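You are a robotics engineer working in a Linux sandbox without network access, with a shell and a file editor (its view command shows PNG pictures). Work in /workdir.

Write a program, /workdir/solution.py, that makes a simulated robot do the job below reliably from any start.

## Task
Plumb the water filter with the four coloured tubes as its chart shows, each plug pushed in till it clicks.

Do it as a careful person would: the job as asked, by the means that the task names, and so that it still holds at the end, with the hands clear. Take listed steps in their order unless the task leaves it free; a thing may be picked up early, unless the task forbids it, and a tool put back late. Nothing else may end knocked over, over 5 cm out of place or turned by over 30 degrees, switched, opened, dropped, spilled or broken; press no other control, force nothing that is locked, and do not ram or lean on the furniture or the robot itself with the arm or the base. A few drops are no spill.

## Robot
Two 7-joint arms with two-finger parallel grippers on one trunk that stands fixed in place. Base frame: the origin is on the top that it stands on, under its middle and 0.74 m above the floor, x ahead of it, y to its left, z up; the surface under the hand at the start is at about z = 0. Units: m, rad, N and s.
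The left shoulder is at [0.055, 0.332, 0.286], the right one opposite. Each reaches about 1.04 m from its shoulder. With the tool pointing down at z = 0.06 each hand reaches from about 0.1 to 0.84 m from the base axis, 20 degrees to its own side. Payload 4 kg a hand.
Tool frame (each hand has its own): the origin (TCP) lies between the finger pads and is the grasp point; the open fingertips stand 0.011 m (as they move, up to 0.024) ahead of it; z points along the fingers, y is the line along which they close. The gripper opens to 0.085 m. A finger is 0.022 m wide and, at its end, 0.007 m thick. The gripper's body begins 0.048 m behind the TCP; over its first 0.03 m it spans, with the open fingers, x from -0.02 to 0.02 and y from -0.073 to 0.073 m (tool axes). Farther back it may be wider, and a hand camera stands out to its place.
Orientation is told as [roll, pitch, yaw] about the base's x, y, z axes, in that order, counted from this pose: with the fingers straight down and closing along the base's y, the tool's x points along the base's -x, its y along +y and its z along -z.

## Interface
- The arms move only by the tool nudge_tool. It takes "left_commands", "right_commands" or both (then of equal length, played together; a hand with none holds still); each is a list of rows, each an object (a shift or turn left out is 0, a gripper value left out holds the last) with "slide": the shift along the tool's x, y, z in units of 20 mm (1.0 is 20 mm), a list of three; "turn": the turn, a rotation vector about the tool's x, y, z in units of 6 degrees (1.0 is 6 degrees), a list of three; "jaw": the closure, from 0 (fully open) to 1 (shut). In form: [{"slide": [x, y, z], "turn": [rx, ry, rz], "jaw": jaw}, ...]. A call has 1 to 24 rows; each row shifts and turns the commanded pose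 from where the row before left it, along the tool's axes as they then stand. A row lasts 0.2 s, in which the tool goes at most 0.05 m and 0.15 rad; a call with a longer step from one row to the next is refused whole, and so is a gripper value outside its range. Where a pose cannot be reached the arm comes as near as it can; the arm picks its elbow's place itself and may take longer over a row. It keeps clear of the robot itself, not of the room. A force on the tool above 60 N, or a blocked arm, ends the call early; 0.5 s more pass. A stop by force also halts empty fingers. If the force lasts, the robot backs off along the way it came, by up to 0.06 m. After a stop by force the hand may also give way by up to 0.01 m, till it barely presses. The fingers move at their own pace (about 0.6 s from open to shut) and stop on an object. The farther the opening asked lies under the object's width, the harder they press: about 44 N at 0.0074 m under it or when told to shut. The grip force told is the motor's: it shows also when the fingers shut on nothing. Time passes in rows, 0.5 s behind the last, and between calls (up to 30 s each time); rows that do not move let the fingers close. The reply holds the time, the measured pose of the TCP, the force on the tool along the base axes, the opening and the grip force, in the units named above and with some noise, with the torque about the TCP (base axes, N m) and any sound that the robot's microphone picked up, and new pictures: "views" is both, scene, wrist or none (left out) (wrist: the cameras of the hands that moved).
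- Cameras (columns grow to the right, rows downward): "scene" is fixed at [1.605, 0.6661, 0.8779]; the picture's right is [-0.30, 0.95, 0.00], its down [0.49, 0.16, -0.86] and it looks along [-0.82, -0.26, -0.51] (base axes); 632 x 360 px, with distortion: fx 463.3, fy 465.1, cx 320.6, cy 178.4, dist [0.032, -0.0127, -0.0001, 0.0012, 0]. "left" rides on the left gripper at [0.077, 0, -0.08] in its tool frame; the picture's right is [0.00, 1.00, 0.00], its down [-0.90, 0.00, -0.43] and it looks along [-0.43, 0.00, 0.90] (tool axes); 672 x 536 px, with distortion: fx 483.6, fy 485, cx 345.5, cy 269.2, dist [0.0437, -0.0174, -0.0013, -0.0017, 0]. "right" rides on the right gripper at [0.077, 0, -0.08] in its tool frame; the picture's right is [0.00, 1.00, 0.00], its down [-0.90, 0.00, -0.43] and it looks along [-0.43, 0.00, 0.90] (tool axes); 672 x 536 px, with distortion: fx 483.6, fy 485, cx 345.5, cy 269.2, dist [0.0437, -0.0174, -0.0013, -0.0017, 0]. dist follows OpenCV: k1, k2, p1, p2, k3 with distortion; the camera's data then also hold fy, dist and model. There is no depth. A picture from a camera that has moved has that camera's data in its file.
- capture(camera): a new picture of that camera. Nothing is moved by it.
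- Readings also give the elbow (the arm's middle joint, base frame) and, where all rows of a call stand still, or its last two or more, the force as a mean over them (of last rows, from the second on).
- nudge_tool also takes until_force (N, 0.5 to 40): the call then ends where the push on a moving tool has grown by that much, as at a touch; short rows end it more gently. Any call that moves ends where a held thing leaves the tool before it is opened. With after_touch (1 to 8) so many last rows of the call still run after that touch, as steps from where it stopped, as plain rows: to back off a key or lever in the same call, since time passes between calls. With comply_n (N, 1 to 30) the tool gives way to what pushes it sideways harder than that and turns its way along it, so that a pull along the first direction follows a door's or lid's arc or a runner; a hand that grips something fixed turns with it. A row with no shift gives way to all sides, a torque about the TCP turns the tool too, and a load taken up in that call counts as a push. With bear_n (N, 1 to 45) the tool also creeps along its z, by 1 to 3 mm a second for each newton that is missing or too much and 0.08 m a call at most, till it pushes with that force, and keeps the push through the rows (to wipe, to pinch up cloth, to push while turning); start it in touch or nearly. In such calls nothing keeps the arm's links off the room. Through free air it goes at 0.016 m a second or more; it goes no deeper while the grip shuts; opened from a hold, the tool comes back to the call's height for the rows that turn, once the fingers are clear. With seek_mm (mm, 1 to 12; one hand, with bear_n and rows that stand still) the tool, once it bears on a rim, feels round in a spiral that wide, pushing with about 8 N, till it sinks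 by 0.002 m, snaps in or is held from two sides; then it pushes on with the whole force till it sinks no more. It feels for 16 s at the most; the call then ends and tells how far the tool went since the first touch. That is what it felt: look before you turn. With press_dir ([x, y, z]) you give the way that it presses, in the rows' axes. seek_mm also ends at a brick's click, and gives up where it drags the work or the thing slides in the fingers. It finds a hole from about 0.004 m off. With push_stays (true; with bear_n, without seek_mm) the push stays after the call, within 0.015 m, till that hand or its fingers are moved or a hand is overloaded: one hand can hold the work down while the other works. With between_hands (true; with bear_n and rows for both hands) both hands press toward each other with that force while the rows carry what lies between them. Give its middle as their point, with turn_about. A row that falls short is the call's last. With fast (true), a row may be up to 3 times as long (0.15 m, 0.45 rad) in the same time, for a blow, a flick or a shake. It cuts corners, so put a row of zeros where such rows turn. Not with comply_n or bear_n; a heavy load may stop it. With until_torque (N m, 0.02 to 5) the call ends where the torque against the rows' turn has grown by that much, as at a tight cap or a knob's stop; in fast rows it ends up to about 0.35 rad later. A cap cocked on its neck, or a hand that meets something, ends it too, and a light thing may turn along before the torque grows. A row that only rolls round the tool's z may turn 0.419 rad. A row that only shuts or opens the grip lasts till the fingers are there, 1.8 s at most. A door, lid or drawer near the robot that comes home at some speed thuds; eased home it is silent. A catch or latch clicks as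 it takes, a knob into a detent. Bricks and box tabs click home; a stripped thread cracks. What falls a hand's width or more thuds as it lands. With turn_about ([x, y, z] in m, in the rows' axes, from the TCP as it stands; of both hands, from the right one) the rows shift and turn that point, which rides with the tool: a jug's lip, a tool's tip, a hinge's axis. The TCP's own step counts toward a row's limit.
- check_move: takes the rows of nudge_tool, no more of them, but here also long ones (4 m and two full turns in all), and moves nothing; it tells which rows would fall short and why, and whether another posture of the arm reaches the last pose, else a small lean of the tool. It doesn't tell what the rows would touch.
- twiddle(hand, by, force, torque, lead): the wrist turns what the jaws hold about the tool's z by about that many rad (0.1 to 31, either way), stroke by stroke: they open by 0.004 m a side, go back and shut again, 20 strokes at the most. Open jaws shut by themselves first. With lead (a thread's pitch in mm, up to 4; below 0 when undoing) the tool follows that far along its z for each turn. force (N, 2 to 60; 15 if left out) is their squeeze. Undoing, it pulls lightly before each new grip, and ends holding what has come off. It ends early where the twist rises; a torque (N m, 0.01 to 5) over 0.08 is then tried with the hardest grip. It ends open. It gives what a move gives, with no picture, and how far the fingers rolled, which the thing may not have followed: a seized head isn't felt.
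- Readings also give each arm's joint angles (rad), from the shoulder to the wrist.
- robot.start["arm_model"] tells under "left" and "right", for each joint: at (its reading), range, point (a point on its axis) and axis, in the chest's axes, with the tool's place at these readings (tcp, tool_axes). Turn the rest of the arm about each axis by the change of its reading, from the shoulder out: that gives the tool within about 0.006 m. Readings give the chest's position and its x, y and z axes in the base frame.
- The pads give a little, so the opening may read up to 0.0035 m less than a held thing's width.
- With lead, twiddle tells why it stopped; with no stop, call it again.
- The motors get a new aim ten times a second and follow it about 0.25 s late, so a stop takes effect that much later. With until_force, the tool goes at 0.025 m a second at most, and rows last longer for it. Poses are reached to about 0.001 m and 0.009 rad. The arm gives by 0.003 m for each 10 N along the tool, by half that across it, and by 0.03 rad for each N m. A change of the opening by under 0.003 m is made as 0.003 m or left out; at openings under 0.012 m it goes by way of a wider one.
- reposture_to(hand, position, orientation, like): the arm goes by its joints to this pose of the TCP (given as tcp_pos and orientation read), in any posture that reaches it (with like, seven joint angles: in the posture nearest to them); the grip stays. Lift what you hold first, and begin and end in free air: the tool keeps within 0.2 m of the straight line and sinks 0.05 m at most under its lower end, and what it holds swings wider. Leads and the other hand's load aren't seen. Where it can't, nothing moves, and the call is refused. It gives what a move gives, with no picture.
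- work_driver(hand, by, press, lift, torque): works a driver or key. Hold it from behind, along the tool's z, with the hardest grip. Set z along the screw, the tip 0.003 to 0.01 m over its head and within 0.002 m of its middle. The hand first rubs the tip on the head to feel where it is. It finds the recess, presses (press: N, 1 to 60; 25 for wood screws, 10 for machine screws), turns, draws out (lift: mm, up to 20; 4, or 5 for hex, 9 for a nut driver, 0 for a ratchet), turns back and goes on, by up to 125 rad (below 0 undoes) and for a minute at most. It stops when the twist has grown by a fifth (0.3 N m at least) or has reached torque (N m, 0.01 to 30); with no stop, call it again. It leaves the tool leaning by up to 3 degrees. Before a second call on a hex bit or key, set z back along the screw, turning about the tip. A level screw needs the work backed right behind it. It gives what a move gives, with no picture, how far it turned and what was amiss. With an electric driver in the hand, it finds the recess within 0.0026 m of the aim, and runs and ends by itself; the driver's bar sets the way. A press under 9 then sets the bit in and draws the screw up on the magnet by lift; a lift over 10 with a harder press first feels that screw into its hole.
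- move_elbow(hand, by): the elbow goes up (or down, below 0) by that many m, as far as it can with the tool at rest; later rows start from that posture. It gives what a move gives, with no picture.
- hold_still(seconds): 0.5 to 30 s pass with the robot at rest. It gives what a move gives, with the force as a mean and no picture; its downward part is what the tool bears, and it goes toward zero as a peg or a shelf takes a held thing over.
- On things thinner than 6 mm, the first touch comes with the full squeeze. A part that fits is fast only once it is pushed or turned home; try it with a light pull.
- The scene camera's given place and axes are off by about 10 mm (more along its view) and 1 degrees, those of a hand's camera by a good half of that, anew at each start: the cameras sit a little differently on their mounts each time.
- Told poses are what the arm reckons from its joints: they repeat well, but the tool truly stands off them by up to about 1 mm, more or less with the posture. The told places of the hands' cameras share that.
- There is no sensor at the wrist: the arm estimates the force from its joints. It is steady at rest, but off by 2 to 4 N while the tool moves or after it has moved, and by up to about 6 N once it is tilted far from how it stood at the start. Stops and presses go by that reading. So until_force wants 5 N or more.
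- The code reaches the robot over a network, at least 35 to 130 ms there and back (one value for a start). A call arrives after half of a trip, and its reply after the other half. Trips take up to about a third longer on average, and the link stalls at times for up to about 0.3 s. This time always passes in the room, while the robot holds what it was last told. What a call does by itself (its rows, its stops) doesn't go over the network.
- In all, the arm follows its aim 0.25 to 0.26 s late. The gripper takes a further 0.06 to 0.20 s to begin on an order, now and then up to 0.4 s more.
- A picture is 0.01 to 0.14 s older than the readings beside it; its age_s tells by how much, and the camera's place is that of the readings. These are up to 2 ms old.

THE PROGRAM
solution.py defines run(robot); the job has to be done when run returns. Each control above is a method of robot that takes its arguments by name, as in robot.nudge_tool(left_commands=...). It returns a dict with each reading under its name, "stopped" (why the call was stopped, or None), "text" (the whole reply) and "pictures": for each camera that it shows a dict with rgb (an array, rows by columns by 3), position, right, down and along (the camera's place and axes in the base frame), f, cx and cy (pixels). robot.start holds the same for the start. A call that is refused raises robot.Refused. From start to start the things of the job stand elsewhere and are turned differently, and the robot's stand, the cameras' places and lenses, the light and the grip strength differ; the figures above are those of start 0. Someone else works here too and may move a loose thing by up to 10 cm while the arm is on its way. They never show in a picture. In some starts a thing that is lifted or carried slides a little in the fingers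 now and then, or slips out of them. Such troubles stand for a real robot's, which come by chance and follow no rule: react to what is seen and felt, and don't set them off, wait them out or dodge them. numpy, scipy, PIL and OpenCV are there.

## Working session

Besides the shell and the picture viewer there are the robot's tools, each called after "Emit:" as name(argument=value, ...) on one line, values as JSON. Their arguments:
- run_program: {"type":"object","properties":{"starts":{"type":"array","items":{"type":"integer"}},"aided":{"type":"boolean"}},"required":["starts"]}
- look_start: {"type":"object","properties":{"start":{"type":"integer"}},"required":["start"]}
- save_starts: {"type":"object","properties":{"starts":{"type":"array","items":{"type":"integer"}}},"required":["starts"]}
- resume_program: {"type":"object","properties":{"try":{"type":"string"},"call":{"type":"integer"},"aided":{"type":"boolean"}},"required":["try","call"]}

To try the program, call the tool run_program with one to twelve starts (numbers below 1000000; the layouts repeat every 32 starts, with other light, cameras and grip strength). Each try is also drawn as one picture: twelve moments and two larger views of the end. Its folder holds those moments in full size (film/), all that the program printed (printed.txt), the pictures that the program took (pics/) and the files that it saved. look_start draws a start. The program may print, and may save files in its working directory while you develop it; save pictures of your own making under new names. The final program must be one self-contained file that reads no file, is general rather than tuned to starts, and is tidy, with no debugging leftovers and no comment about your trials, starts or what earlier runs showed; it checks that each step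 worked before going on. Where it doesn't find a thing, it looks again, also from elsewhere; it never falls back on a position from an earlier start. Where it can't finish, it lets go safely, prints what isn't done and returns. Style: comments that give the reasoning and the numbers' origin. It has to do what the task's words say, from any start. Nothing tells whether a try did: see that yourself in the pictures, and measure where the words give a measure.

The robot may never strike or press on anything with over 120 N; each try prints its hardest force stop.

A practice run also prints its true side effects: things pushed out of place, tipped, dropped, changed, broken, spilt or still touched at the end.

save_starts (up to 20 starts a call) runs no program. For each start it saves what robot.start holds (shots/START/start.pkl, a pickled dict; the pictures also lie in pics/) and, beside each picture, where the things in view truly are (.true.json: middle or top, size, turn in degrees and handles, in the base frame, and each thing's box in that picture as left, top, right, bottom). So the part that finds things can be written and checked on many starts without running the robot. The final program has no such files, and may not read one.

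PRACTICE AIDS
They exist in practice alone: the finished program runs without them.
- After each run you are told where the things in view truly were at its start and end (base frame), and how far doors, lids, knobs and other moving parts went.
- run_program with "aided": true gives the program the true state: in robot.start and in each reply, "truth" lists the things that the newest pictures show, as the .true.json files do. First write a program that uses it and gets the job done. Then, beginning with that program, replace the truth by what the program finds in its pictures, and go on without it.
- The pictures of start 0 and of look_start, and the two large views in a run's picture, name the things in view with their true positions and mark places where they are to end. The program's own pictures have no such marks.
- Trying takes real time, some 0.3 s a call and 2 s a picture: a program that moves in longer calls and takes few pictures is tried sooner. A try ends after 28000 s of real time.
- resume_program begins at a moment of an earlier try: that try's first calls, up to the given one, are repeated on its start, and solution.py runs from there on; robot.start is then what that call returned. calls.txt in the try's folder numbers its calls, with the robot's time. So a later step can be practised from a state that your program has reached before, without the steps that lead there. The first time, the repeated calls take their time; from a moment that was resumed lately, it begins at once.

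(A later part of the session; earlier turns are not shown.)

Emit:
run_program(starts=[470,471,472,473,474,475,476,477,478,479])

```text
start 470: the program ran to its end; ended at 671 s after 412 calls; force stops 0; side effects: none; picture: runs/070_start470/film.png
truly, at the start (base frame, m): red tube middle [0.44, -0.665, 0.006]; red tube plug middle [0.473, -0.547, 0.008], turned -35.0 degrees; red tube plug middle [0.551, -0.61, 0.008], turned -45.0 degrees; yellow tube middle [0.275, -0.418, 0.004]; yellow tube plug middle [0.331, -0.312, 0.008], turned -47.0 degrees; yellow tube plug middle [0.385, -0.371, 0.008], turned -47.0 degrees; green tube middle [0.504, -0.641, 0.004]; green tube plug middle [0.608, -0.581, 0.008], turned -80.0 degrees; green tube plug middle [0.623, -0.659, 0.008], turned -79.0 degrees; blue tube middle [0.342, -0.563, 0.004]; blue tube plug middle [0.397, -0.457, 0.008], turned -47.0 degrees; blue tube plug middle [0.452, -0.515, 0.008], turned -47.0 degrees
truly, at the end (base frame, m): red tube middle [0.378, -0.444, 0.026]; red tube plug middle [0.385, -0.304, 0.04], turned -45.0 degrees; red tube plug middle [0.518, -0.437, 0.04], turned -46.0 degrees; yellow tube middle [0.419, -0.488, 0.022]; yellow tube plug middle [0.434, -0.353, 0.04], turned -45.0 degrees; yellow tube plug middle [0.555, -0.474, 0.04], turned -46.0 degrees; green tube middle [0.462, -0.53, 0.027]; green tube plug middle [0.471, -0.389, 0.04], turned -44.0 degrees; green tube plug middle [0.604, -0.522, 0.04], turned -45.0 degrees; blue tube middle [0.587, -0.663, 0.023]; blue tube plug middle [0.64, -0.559, 0.04], turned -45.0 degrees; blue tube plug middle [0.689, -0.608, 0.04], turned -45.0 degrees
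All eight plugs have clicked and are home.

start 471: the program ran to its end; ended at 599 s after 364 calls; force stops 0; side effects: none; picture: runs/070_start471/film.png
truly, at the start (base frame, m): red tube middle [0.721, 0.38, 0.006]; red tube plug middle [0.609, 0.416, 0.008], turned 52.0 degrees; red tube plug middle [0.649, 0.474, 0.008], turned 57.0 degrees; yellow tube middle [0.472, 0.195, 0.004]; yellow tube plug middle [0.392, 0.284, 0.008], turned 22.0 degrees; yellow tube plug middle [0.466, 0.314, 0.008], turned 22.0 degrees; green tube middle [0.766, 0.436, 0.006]; green tube plug middle [0.718, 0.551, 0.008], turned 7.0 degrees; green tube plug middle [0.802, 0.548, 0.008], turned 3.0 degrees; blue tube middle [0.677, 0.344, 0.006]; blue tube plug middle [0.57, 0.401, 0.008], turned 44.0 degrees; blue tube plug middle [0.631, 0.452, 0.008], turned 43.0 degrees
truly, at the end (base frame, m): red tube middle [0.513, 0.314, 0.033]; red tube plug middle [0.375, 0.315, 0.04], turned 46.0 degrees; red tube plug middle [0.508, 0.448, 0.04], turned 45.0 degrees; yellow tube middle [0.523, 0.339, 0.024]; yellow tube plug middle [0.423, 0.363, 0.04], turned 44.0 degrees; yellow tube plug middle [0.544, 0.484, 0.04], turned 43.0 degrees; green tube middle [0.585, 0.382, 0.04]; green tube plug middle [0.46, 0.4, 0.04], turned 46.0 degrees; green tube plug middle [0.593, 0.533, 0.04], turned 44.0 degrees; blue tube middle [0.733, 0.516, 0.022]; blue tube plug middle [0.63, 0.57, 0.04], turned 45.0 degrees; blue tube plug middle [0.678, 0.618, 0.04], turned 45.0 degrees
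All eight plugs have clicked and are home.

start 472: the program ran to its end; ended at 794 s after 474 calls; force stops 0; side effects: none; picture: runs/070_start472/film.png
truly, at the start (base frame, m): red tube middle [0.669, 0.272, 0.006]; red tube plug middle [0.581, 0.347, 0.008], turned 30.0 degrees; red tube plug middle [0.631, 0.384, 0.008], turned 37.0 degrees; yellow tube middle [0.461, 0.155, 0.004]; yellow tube plug middle [0.384, 0.246, 0.008], turned 20.0 degrees; yellow tube plug middle [0.459, 0.274, 0.008], turned 20.0 degrees; green tube middle [0.828, 0.543, 0.004]; green tube plug middle [0.709, 0.548, 0.008], turned 68.0 degrees; green tube plug middle [0.739, 0.622, 0.008], turned 68.0 degrees; blue tube middle [0.601, 0.323, 0.004]; blue tube plug middle [0.483, 0.336, 0.008], turned 62.0 degrees; blue tube plug middle [0.516, 0.409, 0.008], turned 64.0 degrees
truly, at the end (base frame, m): red tube middle [0.514, 0.305, 0.028]; red tube plug middle [0.508, 0.448, 0.04], turned -135.0 degrees; red tube plug middle [0.374, 0.314, 0.04], turned -135.0 degrees; yellow tube middle [0.544, 0.345, 0.045]; yellow tube plug middle [0.423, 0.363, 0.04], turned 45.0 degrees; yellow tube plug middle [0.545, 0.484, 0.04], turned 45.0 degrees; green tube middle [0.601, 0.392, 0.03]; green tube plug middle [0.46, 0.4, 0.04], turned 45.0 degrees; green tube plug middle [0.593, 0.533, 0.04], turned 44.0 degrees; blue tube middle [0.733, 0.516, 0.023]; blue tube plug middle [0.63, 0.57, 0.04], turned 45.0 degrees; blue tube plug middle [0.678, 0.618, 0.04], turned 45.0 degrees
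Setback: the fingers landed on something
Setback: the fingers missed
Setback: the fingers landed on something
All eight plugs have clicked and are home.

start 473: the program ran to its end; ended at 939 s after 558 calls; force stops 0; side effects: none; picture: runs/070_start473/film.png
truly, at the start (base frame, m): red tube middle [0.436, -0.609, 0.006]; red tube plug middle [0.503, -0.529, 0.01], turned 153.0 degrees; red tube plug middle [0.535, -0.561, 0.008], turned 104.0 degrees; yellow tube middle [0.272, -0.442, 0.004]; yellow tube plug middle [0.318, -0.333, 0.008], turned -42.0 degrees; yellow tube plug middle [0.377, -0.385, 0.008], turned -43.0 degrees; green tube middle [0.544, -0.689, 0.004]; green tube plug middle [0.641, -0.618, 0.008], turned -73.0 degrees; green tube plug middle [0.664, -0.695, 0.008], turned -73.0 degrees; blue tube middle [0.366, -0.497, 0.004]; blue tube plug middle [0.446, -0.404, 0.008], turned -58.0 degrees; blue tube plug middle [0.48, -0.476, 0.008], turned -59.0 degrees
truly, at the end (base frame, m): red tube middle [0.378, -0.445, 0.031]; red tube plug middle [0.519, -0.437, 0.04], turned 135.0 degrees; red tube plug middle [0.385, -0.304, 0.04], turned 135.0 degrees; yellow tube middle [0.42, -0.488, 0.022]; yellow tube plug middle [0.434, -0.353, 0.04], turned -45.0 degrees; yellow tube plug middle [0.555, -0.474, 0.04], turned -45.0 degrees; green tube middle [0.462, -0.53, 0.025]; green tube plug middle [0.47, -0.39, 0.04], turned -44.0 degrees; green tube plug middle [0.603, -0.522, 0.04], turned -46.0 degrees; blue tube middle [0.587, -0.663, 0.023]; blue tube plug middle [0.64, -0.559, 0.04], turned -46.0 degrees; blue tube plug middle [0.689, -0.608, 0.04], turned -45.0 degrees
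Setback: the plug has moved
Setback: the plug has moved
All eight plugs have clicked and are home.

start 474: the program ran to its end; ended at 644 s after 397 calls; force stops 0; side effects: none; picture: runs/070_start474/film.png
truly, at the start (base frame, m): red tube middle [0.432, -0.719, 0.004]; red tube plug middle [0.449, -0.6, 0.008], turned -28.0 degrees; red tube plug middle [0.52, -0.637, 0.008], turned -28.0 degrees; yellow tube middle [0.228, -0.522, 0.004]; yellow tube plug middle [0.258, -0.406, 0.008], turned -34.0 degrees; yellow tube plug middle [0.324, -0.452, 0.008], turned -34.0 degrees; green tube middle [0.602, -0.782, 0.004]; green tube plug middle [0.617, -0.663, 0.008], turned -27.0 degrees; green tube plug middle [0.689, -0.699, 0.008], turned -27.0 degrees; blue tube middle [0.34, -0.563, 0.004]; blue tube plug middle [0.389, -0.454, 0.008], turned -44.0 degrees; blue tube plug middle [0.447, -0.51, 0.008], turned -44.0 degrees
truly, at the end (base frame, m): red tube middle [0.343, -0.479, 0.022]; red tube plug middle [0.35, -0.339, 0.04], turned -45.0 degrees; red tube plug middle [0.483, -0.473, 0.04], turned -46.0 degrees; yellow tube middle [0.384, -0.524, 0.023]; yellow tube plug middle [0.399, -0.388, 0.04], turned -45.0 degrees; yellow tube plug middle [0.52, -0.509, 0.04], turned -46.0 degrees; green tube middle [0.427, -0.565, 0.026]; green tube plug middle [0.435, -0.425, 0.04], turned -45.0 degrees; green tube plug middle [0.568, -0.558, 0.04], turned -45.0 degrees; blue tube middle [0.551, -0.698, 0.023]; blue tube plug middle [0.604, -0.595, 0.04], turned -45.0 degrees; blue tube plug middle [0.654, -0.643, 0.04], turned -45.0 degrees
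All eight plugs have clicked and are home.

start 475: the program ran to its end; ended at 760 s after 469 calls; force stops 0; side effects: none; picture: runs/070_start475/film.png
truly, at the start (base frame, m): red tube middle [0.721, 0.398, 0.004]; red tube plug middle [0.61, 0.442, 0.008], turned 49.0 degrees; red tube plug middle [0.662, 0.502, 0.008], turned 49.0 degrees; yellow tube middle [0.65, 0.219, 0.005]; yellow tube plug middle [0.528, 0.245, 0.008], turned 57.0 degrees; yellow tube plug middle [0.594, 0.331, 0.008], turned 46.0 degrees; green tube middle [0.775, 0.49, 0.004]; green tube plug middle [0.669, 0.545, 0.008], turned 43.0 degrees; green tube plug middle [0.727, 0.6, 0.008], turned 43.0 degrees; blue tube middle [0.603, 0.329, 0.004]; blue tube plug middle [0.486, 0.353, 0.008], turned 58.0 degrees; blue tube plug middle [0.527, 0.422, 0.008], turned 59.0 degrees
truly, at the end (base frame, m): red tube middle [0.514, 0.307, 0.022]; red tube plug middle [0.374, 0.314, 0.04], turned 45.0 degrees; red tube plug middle [0.508, 0.448, 0.04], turned 44.0 degrees; yellow tube middle [0.559, 0.349, 0.023]; yellow tube plug middle [0.423, 0.363, 0.04], turned 46.0 degrees; yellow tube plug middle [0.545, 0.485, 0.04], turned 45.0 degrees; green tube middle [0.6, 0.392, 0.025]; green tube plug middle [0.46, 0.4, 0.04], turned 45.0 degrees; green tube plug middle [0.593, 0.533, 0.04], turned 45.0 degrees; blue tube middle [0.733, 0.515, 0.023]; blue tube plug middle [0.63, 0.569, 0.04], turned 44.0 degrees; blue tube plug middle [0.679, 0.618, 0.04], turned 44.0 degrees
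All eight plugs have clicked and are home.

start 476: the program ran to its end; ended at 670 s after 400 calls; force stops 0; side effects: none; picture: runs/070_start476/film.png
truly, at the start (base frame, m): red tube middle [0.755, 0.437, 0.004]; red tube plug middle [0.635, 0.423, 0.008], turned 78.0 degrees; red tube plug middle [0.653, 0.492, 0.008], turned 83.0 degrees; yellow tube middle [0.549, 0.253, 0.004]; yellow tube plug middle [0.429, 0.239, 0.008], turned 78.0 degrees; yellow tube plug middle [0.449, 0.315, 0.008], turned 79.0 degrees; green tube middle [0.847, 0.559, 0.007]; green tube plug middle [0.745, 0.609, 0.008], turned -104.0 degrees; green tube plug middle [0.771, 0.628, 0.01], turned -146.0 degrees; blue tube middle [0.667, 0.274, 0.006]; blue tube plug middle [0.564, 0.321, 0.008], turned 44.0 degrees; blue tube plug middle [0.6, 0.376, 0.008], turned 50.0 degrees
truly, at the end (base frame, m): red tube middle [0.514, 0.307, 0.022]; red tube plug middle [0.375, 0.314, 0.04], turned 45.0 degrees; red tube plug middle [0.508, 0.448, 0.04], turned 45.0 degrees; yellow tube middle [0.559, 0.349, 0.024]; yellow tube plug middle [0.423, 0.363, 0.04], turned 46.0 degrees; yellow tube plug middle [0.545, 0.484, 0.04], turned 44.0 degrees; green tube middle [0.6, 0.391, 0.026]; green tube plug middle [0.46, 0.4, 0.04], turned 45.0 degrees; green tube plug middle [0.593, 0.532, 0.04], turned 44.0 degrees; blue tube middle [0.733, 0.516, 0.023]; blue tube plug middle [0.63, 0.569, 0.04], turned 45.0 degrees; blue tube plug middle [0.679, 0.618, 0.04], turned 44.0 degrees
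All eight plugs have clicked and are home.

start 477: the program ran to its end; ended at 722 s after 429 calls; force stops 0; side effects: none; picture: runs/070_start477/film.png
truly, at the start (base frame, m): red tube middle [0.401, -0.67, 0.004]; red tube plug middle [0.461, -0.567, 0.008], turned -50.0 degrees; red tube plug middle [0.513, -0.628, 0.008], turned -49.0 degrees; yellow tube middle [0.256, -0.463, 0.004]; yellow tube plug middle [0.299, -0.352, 0.008], turned -41.0 degrees; yellow tube plug middle [0.36, -0.404, 0.008], turned -40.0 degrees; green tube middle [0.519, -0.785, 0.004]; green tube plug middle [0.555, -0.67, 0.008], turned -37.0 degrees; green tube plug middle [0.619, -0.718, 0.008], turned -37.0 degrees; blue tube middle [0.306, -0.563, 0.004]; blue tube plug middle [0.375, -0.465, 0.008], turned -55.0 degrees; blue tube plug middle [0.421, -0.53, 0.008], turned -55.0 degrees
truly, at the end (base frame, m): red tube middle [0.343, -0.479, 0.022]; red tube plug middle [0.35, -0.339, 0.04], turned -45.0 degrees; red tube plug middle [0.483, -0.473, 0.04], turned -45.0 degrees; yellow tube middle [0.384, -0.524, 0.023]; yellow tube plug middle [0.398, -0.388, 0.04], turned -45.0 degrees; yellow tube plug middle [0.52, -0.509, 0.04], turned -45.0 degrees; green tube middle [0.427, -0.565, 0.026]; green tube plug middle [0.435, -0.425, 0.04], turned -45.0 degrees; green tube plug middle [0.568, -0.558, 0.04], turned -45.0 degrees; blue tube middle [0.551, -0.698, 0.023]; blue tube plug middle [0.605, -0.594, 0.04], turned -45.0 degrees; blue tube plug middle [0.654, -0.643, 0.04], turned -45.0 degrees
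All eight plugs have clicked and are home.

start 478: the program ran to its end; ended at 817 s after 475 calls; force stops 0; side effects: none; picture: runs/070_start478/film.png
truly, at the start (base frame, m): red tube middle [0.724, 0.439, 0.004]; red tube plug middle [0.606, 0.423, 0.008], turned 78.0 degrees; red tube plug middle [0.623, 0.502, 0.008], turned 78.0 degrees; yellow tube middle [0.505, 0.133, 0.004]; yellow tube plug middle [0.428, 0.225, 0.008], turned 20.0 degrees; yellow tube plug middle [0.503, 0.252, 0.008], turned 20.0 degrees; green tube middle [0.825, 0.572, 0.004]; green tube plug middle [0.707, 0.554, 0.008], turned 80.0 degrees; green tube plug middle [0.721, 0.632, 0.008], turned 80.0 degrees; blue tube middle [0.588, 0.331, 0.004]; blue tube plug middle [0.469, 0.346, 0.008], turned 63.0 degrees; blue tube plug middle [0.505, 0.417, 0.008], turned 63.0 degrees
truly, at the end (base frame, m): red tube middle [0.502, 0.31, 0.027]; red tube plug middle [0.374, 0.314, 0.04], turned 45.0 degrees; yellow tube middle [0.559, 0.348, 0.025]; yellow tube plug middle [0.423, 0.363, 0.04], turned 46.0 degrees; green tube middle [0.6, 0.392, 0.022]; green tube plug middle [0.593, 0.533, 0.04], turned 44.0 degrees; blue tube middle [0.733, 0.516, 0.023]; blue tube plug middle [0.63, 0.57, 0.04], turned 45.0 degrees; blue tube plug middle [0.678, 0.618, 0.04], turned 45.0 degrees; chrome dome cover middle [0.86, 0.705, 0.016], turned 45.0 degrees; new cartridge middle [0.939, 0.655, 0.039], turned 45.0 degrees; worn cartridge middle [0.826, 0.782, 0.039], turned 45.0 degrees; brass ring nut middle [1.037, 0.663, 0.008], turned 45.0 degrees
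All eight plugs have clicked and are home.

start 479: the program ran to its end; ended at 730 s after 443 calls; force stops 0; side effects: none; picture: runs/070_start479/film.png
truly, at the start (base frame, m): red tube middle [0.701, 0.425, 0.004]; red tube plug middle [0.582, 0.438, 0.008], turned 65.0 degrees; red tube plug middle [0.617, 0.51, 0.008], turned 65.0 degrees; yellow tube middle [0.557, 0.194, 0.005]; yellow tube plug middle [0.484, 0.29, 0.008], turned 17.0 degrees; yellow tube plug middle [0.574, 0.316, 0.008], turned 11.0 degrees; green tube middle [0.871, 0.492, 0.004]; green tube plug middle [0.754, 0.466, 0.008], turned 83.0 degrees; green tube plug middle [0.764, 0.545, 0.008], turned 83.0 degrees; blue tube middle [0.587, 0.303, 0.004]; blue tube plug middle [0.483, 0.362, 0.008], turned 41.0 degrees; blue tube plug middle [0.543, 0.415, 0.008], turned 41.0 degrees
truly, at the end (base frame, m): red tube middle [0.513, 0.305, 0.026]; red tube plug middle [0.374, 0.314, 0.04], turned 45.0 degrees; red tube plug middle [0.508, 0.448, 0.04], turned 44.0 degrees; yellow tube middle [0.558, 0.349, 0.022]; yellow tube plug middle [0.423, 0.363, 0.04], turned 46.0 degrees; yellow tube plug middle [0.545, 0.485, 0.04], turned 45.0 degrees; green tube middle [0.6, 0.391, 0.028]; green tube plug middle [0.46, 0.4, 0.04], turned 45.0 degrees; green tube plug middle [0.593, 0.533, 0.04], turned 45.0 degrees; blue tube middle [0.718, 0.504, 0.03]; blue tube plug middle [0.629, 0.569, 0.04], turned 44.0 degrees; blue tube plug middle [0.678, 0.618, 0.04], turned 44.0 degrees
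Setback: the fingers missed
All eight plugs have clicked and are home.
```

```bash
cd /workdir && cmp solution.py final_068.py && echo same && wc -l solution.py && ls runs | tail -40 && for d in 068_start452 069_start461 069_start464 069_start466 070_start478 070_start471; do echo $d; ls runs/$d | head; ls runs/$d/pics/*.png | sort -V | tail -5; done
```

```text
same
1741 solution.py
066_start441
066_start442
066_start443
066_start444
066_start445
066_start446
066_start447
067_start337
068_start448
068_start449
068_start450
068_start451
068_start452
068_start453
068_start454
068_start455
068_start456
068_start457
068_start458
069_start459
069_start460
069_start461
069_start462
069_start463
069_start464
069_start465
069_start466
069_start467
069_start468
069_start469
070_start470
070_start471
070_start472
070_start473
070_start474
070_start475
070_start476
070_start477
070_start478
070_start479
068_start452
calls.txt
film
film.png
pics
printed.txt
solution.py
runs/068_start452/pics/469_left.png
runs/068_start452/pics/471_left.png
runs/068_start452/pics/473_left.png
runs/068_start452/pics/475_left.png
runs/068_start452/pics/477_left.png
069_start461
calls.txt
film
film.png
pics
printed.txt
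solution.py
runs/069_start461/pics/507_left.png
runs/069_start461/pics/509_left.png
runs/069_start461/pics/511_left.png
runs/069_start461/pics/513_left.png
runs/069_start461/pics/515_left.png
069_start464
calls.txt
film
film.png
pics
printed.txt
solution.py
runs/069_start464/pics/429_right.png
runs/069_start464/pics/431_right.png
runs/069_start464/pics/435_right.png
runs/069_start464/pics/437_right.png
runs/069_start464/pics/439_right.png
069_start466
calls.txt
film
film.png
pics
printed.txt
solution.py
runs/069_start466/pics/453_left.png
runs/069_start466/pics/455_left.png
runs/069_start466/pics/457_left.png
runs/069_start466/pics/459_left.png
runs/069_start466/pics/461_left.png
070_start478
calls.txt
film
film.png
pics
printed.txt
solution.py
runs/070_start478/pics/517_left.png
runs/070_start478/pics/520_left.png
runs/070_start478/pics/522_left.png
runs/070_start478/pics/524_left.png
runs/070_start478/pics/526_left.png
070_start471
calls.txt
film
film.png
pics
printed.txt
solution.py
runs/070_start471/pics/401_left.png
runs/070_start471/pics/403_left.png
runs/070_start471/pics/405_left.png
runs/070_start471/pics/407_left.png
runs/070_start471/pics/410_left.png
```

```bash
cd /workdir && mkdir -p chk && python3 - <<'E'
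import glob,re,os
from PIL import Image
for d in "068_start452 069_start461 069_start464 069_start466 070_start478 070_start471".split():
    fs=[f for f in glob.glob(f"runs/{d}/pics/*.png") if 'scene' not in f]
    fs.sort(key=lambda f:int(os.path.basename(f).split('_')[0]))
    fs=fs[-6:]
    W=Image.new('RGB',(672*3,536*2))
    for i,f in enumerate(fs):
        W.paste(Image.open(f).convert('RGB'),((i%3)*672,(i//3)*536))
    W.save(f"chk/end_{d}.png")
    print(d,[os.path.basename(f) for f in fs]); print(os.popen(f"tail -4 runs/{d}/printed.txt").read())
E
```

```text
068_start452 ['455_left.png', '469_left.png', '471_left.png', '473_left.png', '475_left.png', '477_left.png']
Setback: stopped in row 10 (left hand): the force on the tool changed by as much as was asked; the commanded pose now lies on the row's line, as far along as the tool got
All eight plugs have clicked and are home.

069_start461 ['493_left.png', '507_left.png', '509_left.png', '511_left.png', '513_left.png', '515_left.png']
Setback: the plug has moved
All eight plugs have clicked and are home.

069_start464 ['416_right.png', '429_right.png', '431_right.png', '435_right.png', '437_right.png', '439_right.png']
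All eight plugs have clicked and are home.

069_start466 ['450_left.png', '453_left.png', '455_left.png', '457_left.png', '459_left.png', '461_left.png']
All eight plugs have clicked and are home.

070_start478 ['505_left.png', '517_left.png', '520_left.png', '522_left.png', '524_left.png', '526_left.png']
All eight plugs have clicked and are home.

070_start471 ['387_left.png', '401_left.png', '403_left.png', '405_left.png', '407_left.png', '410_left.png']
All eight plugs have clicked and are home.
```

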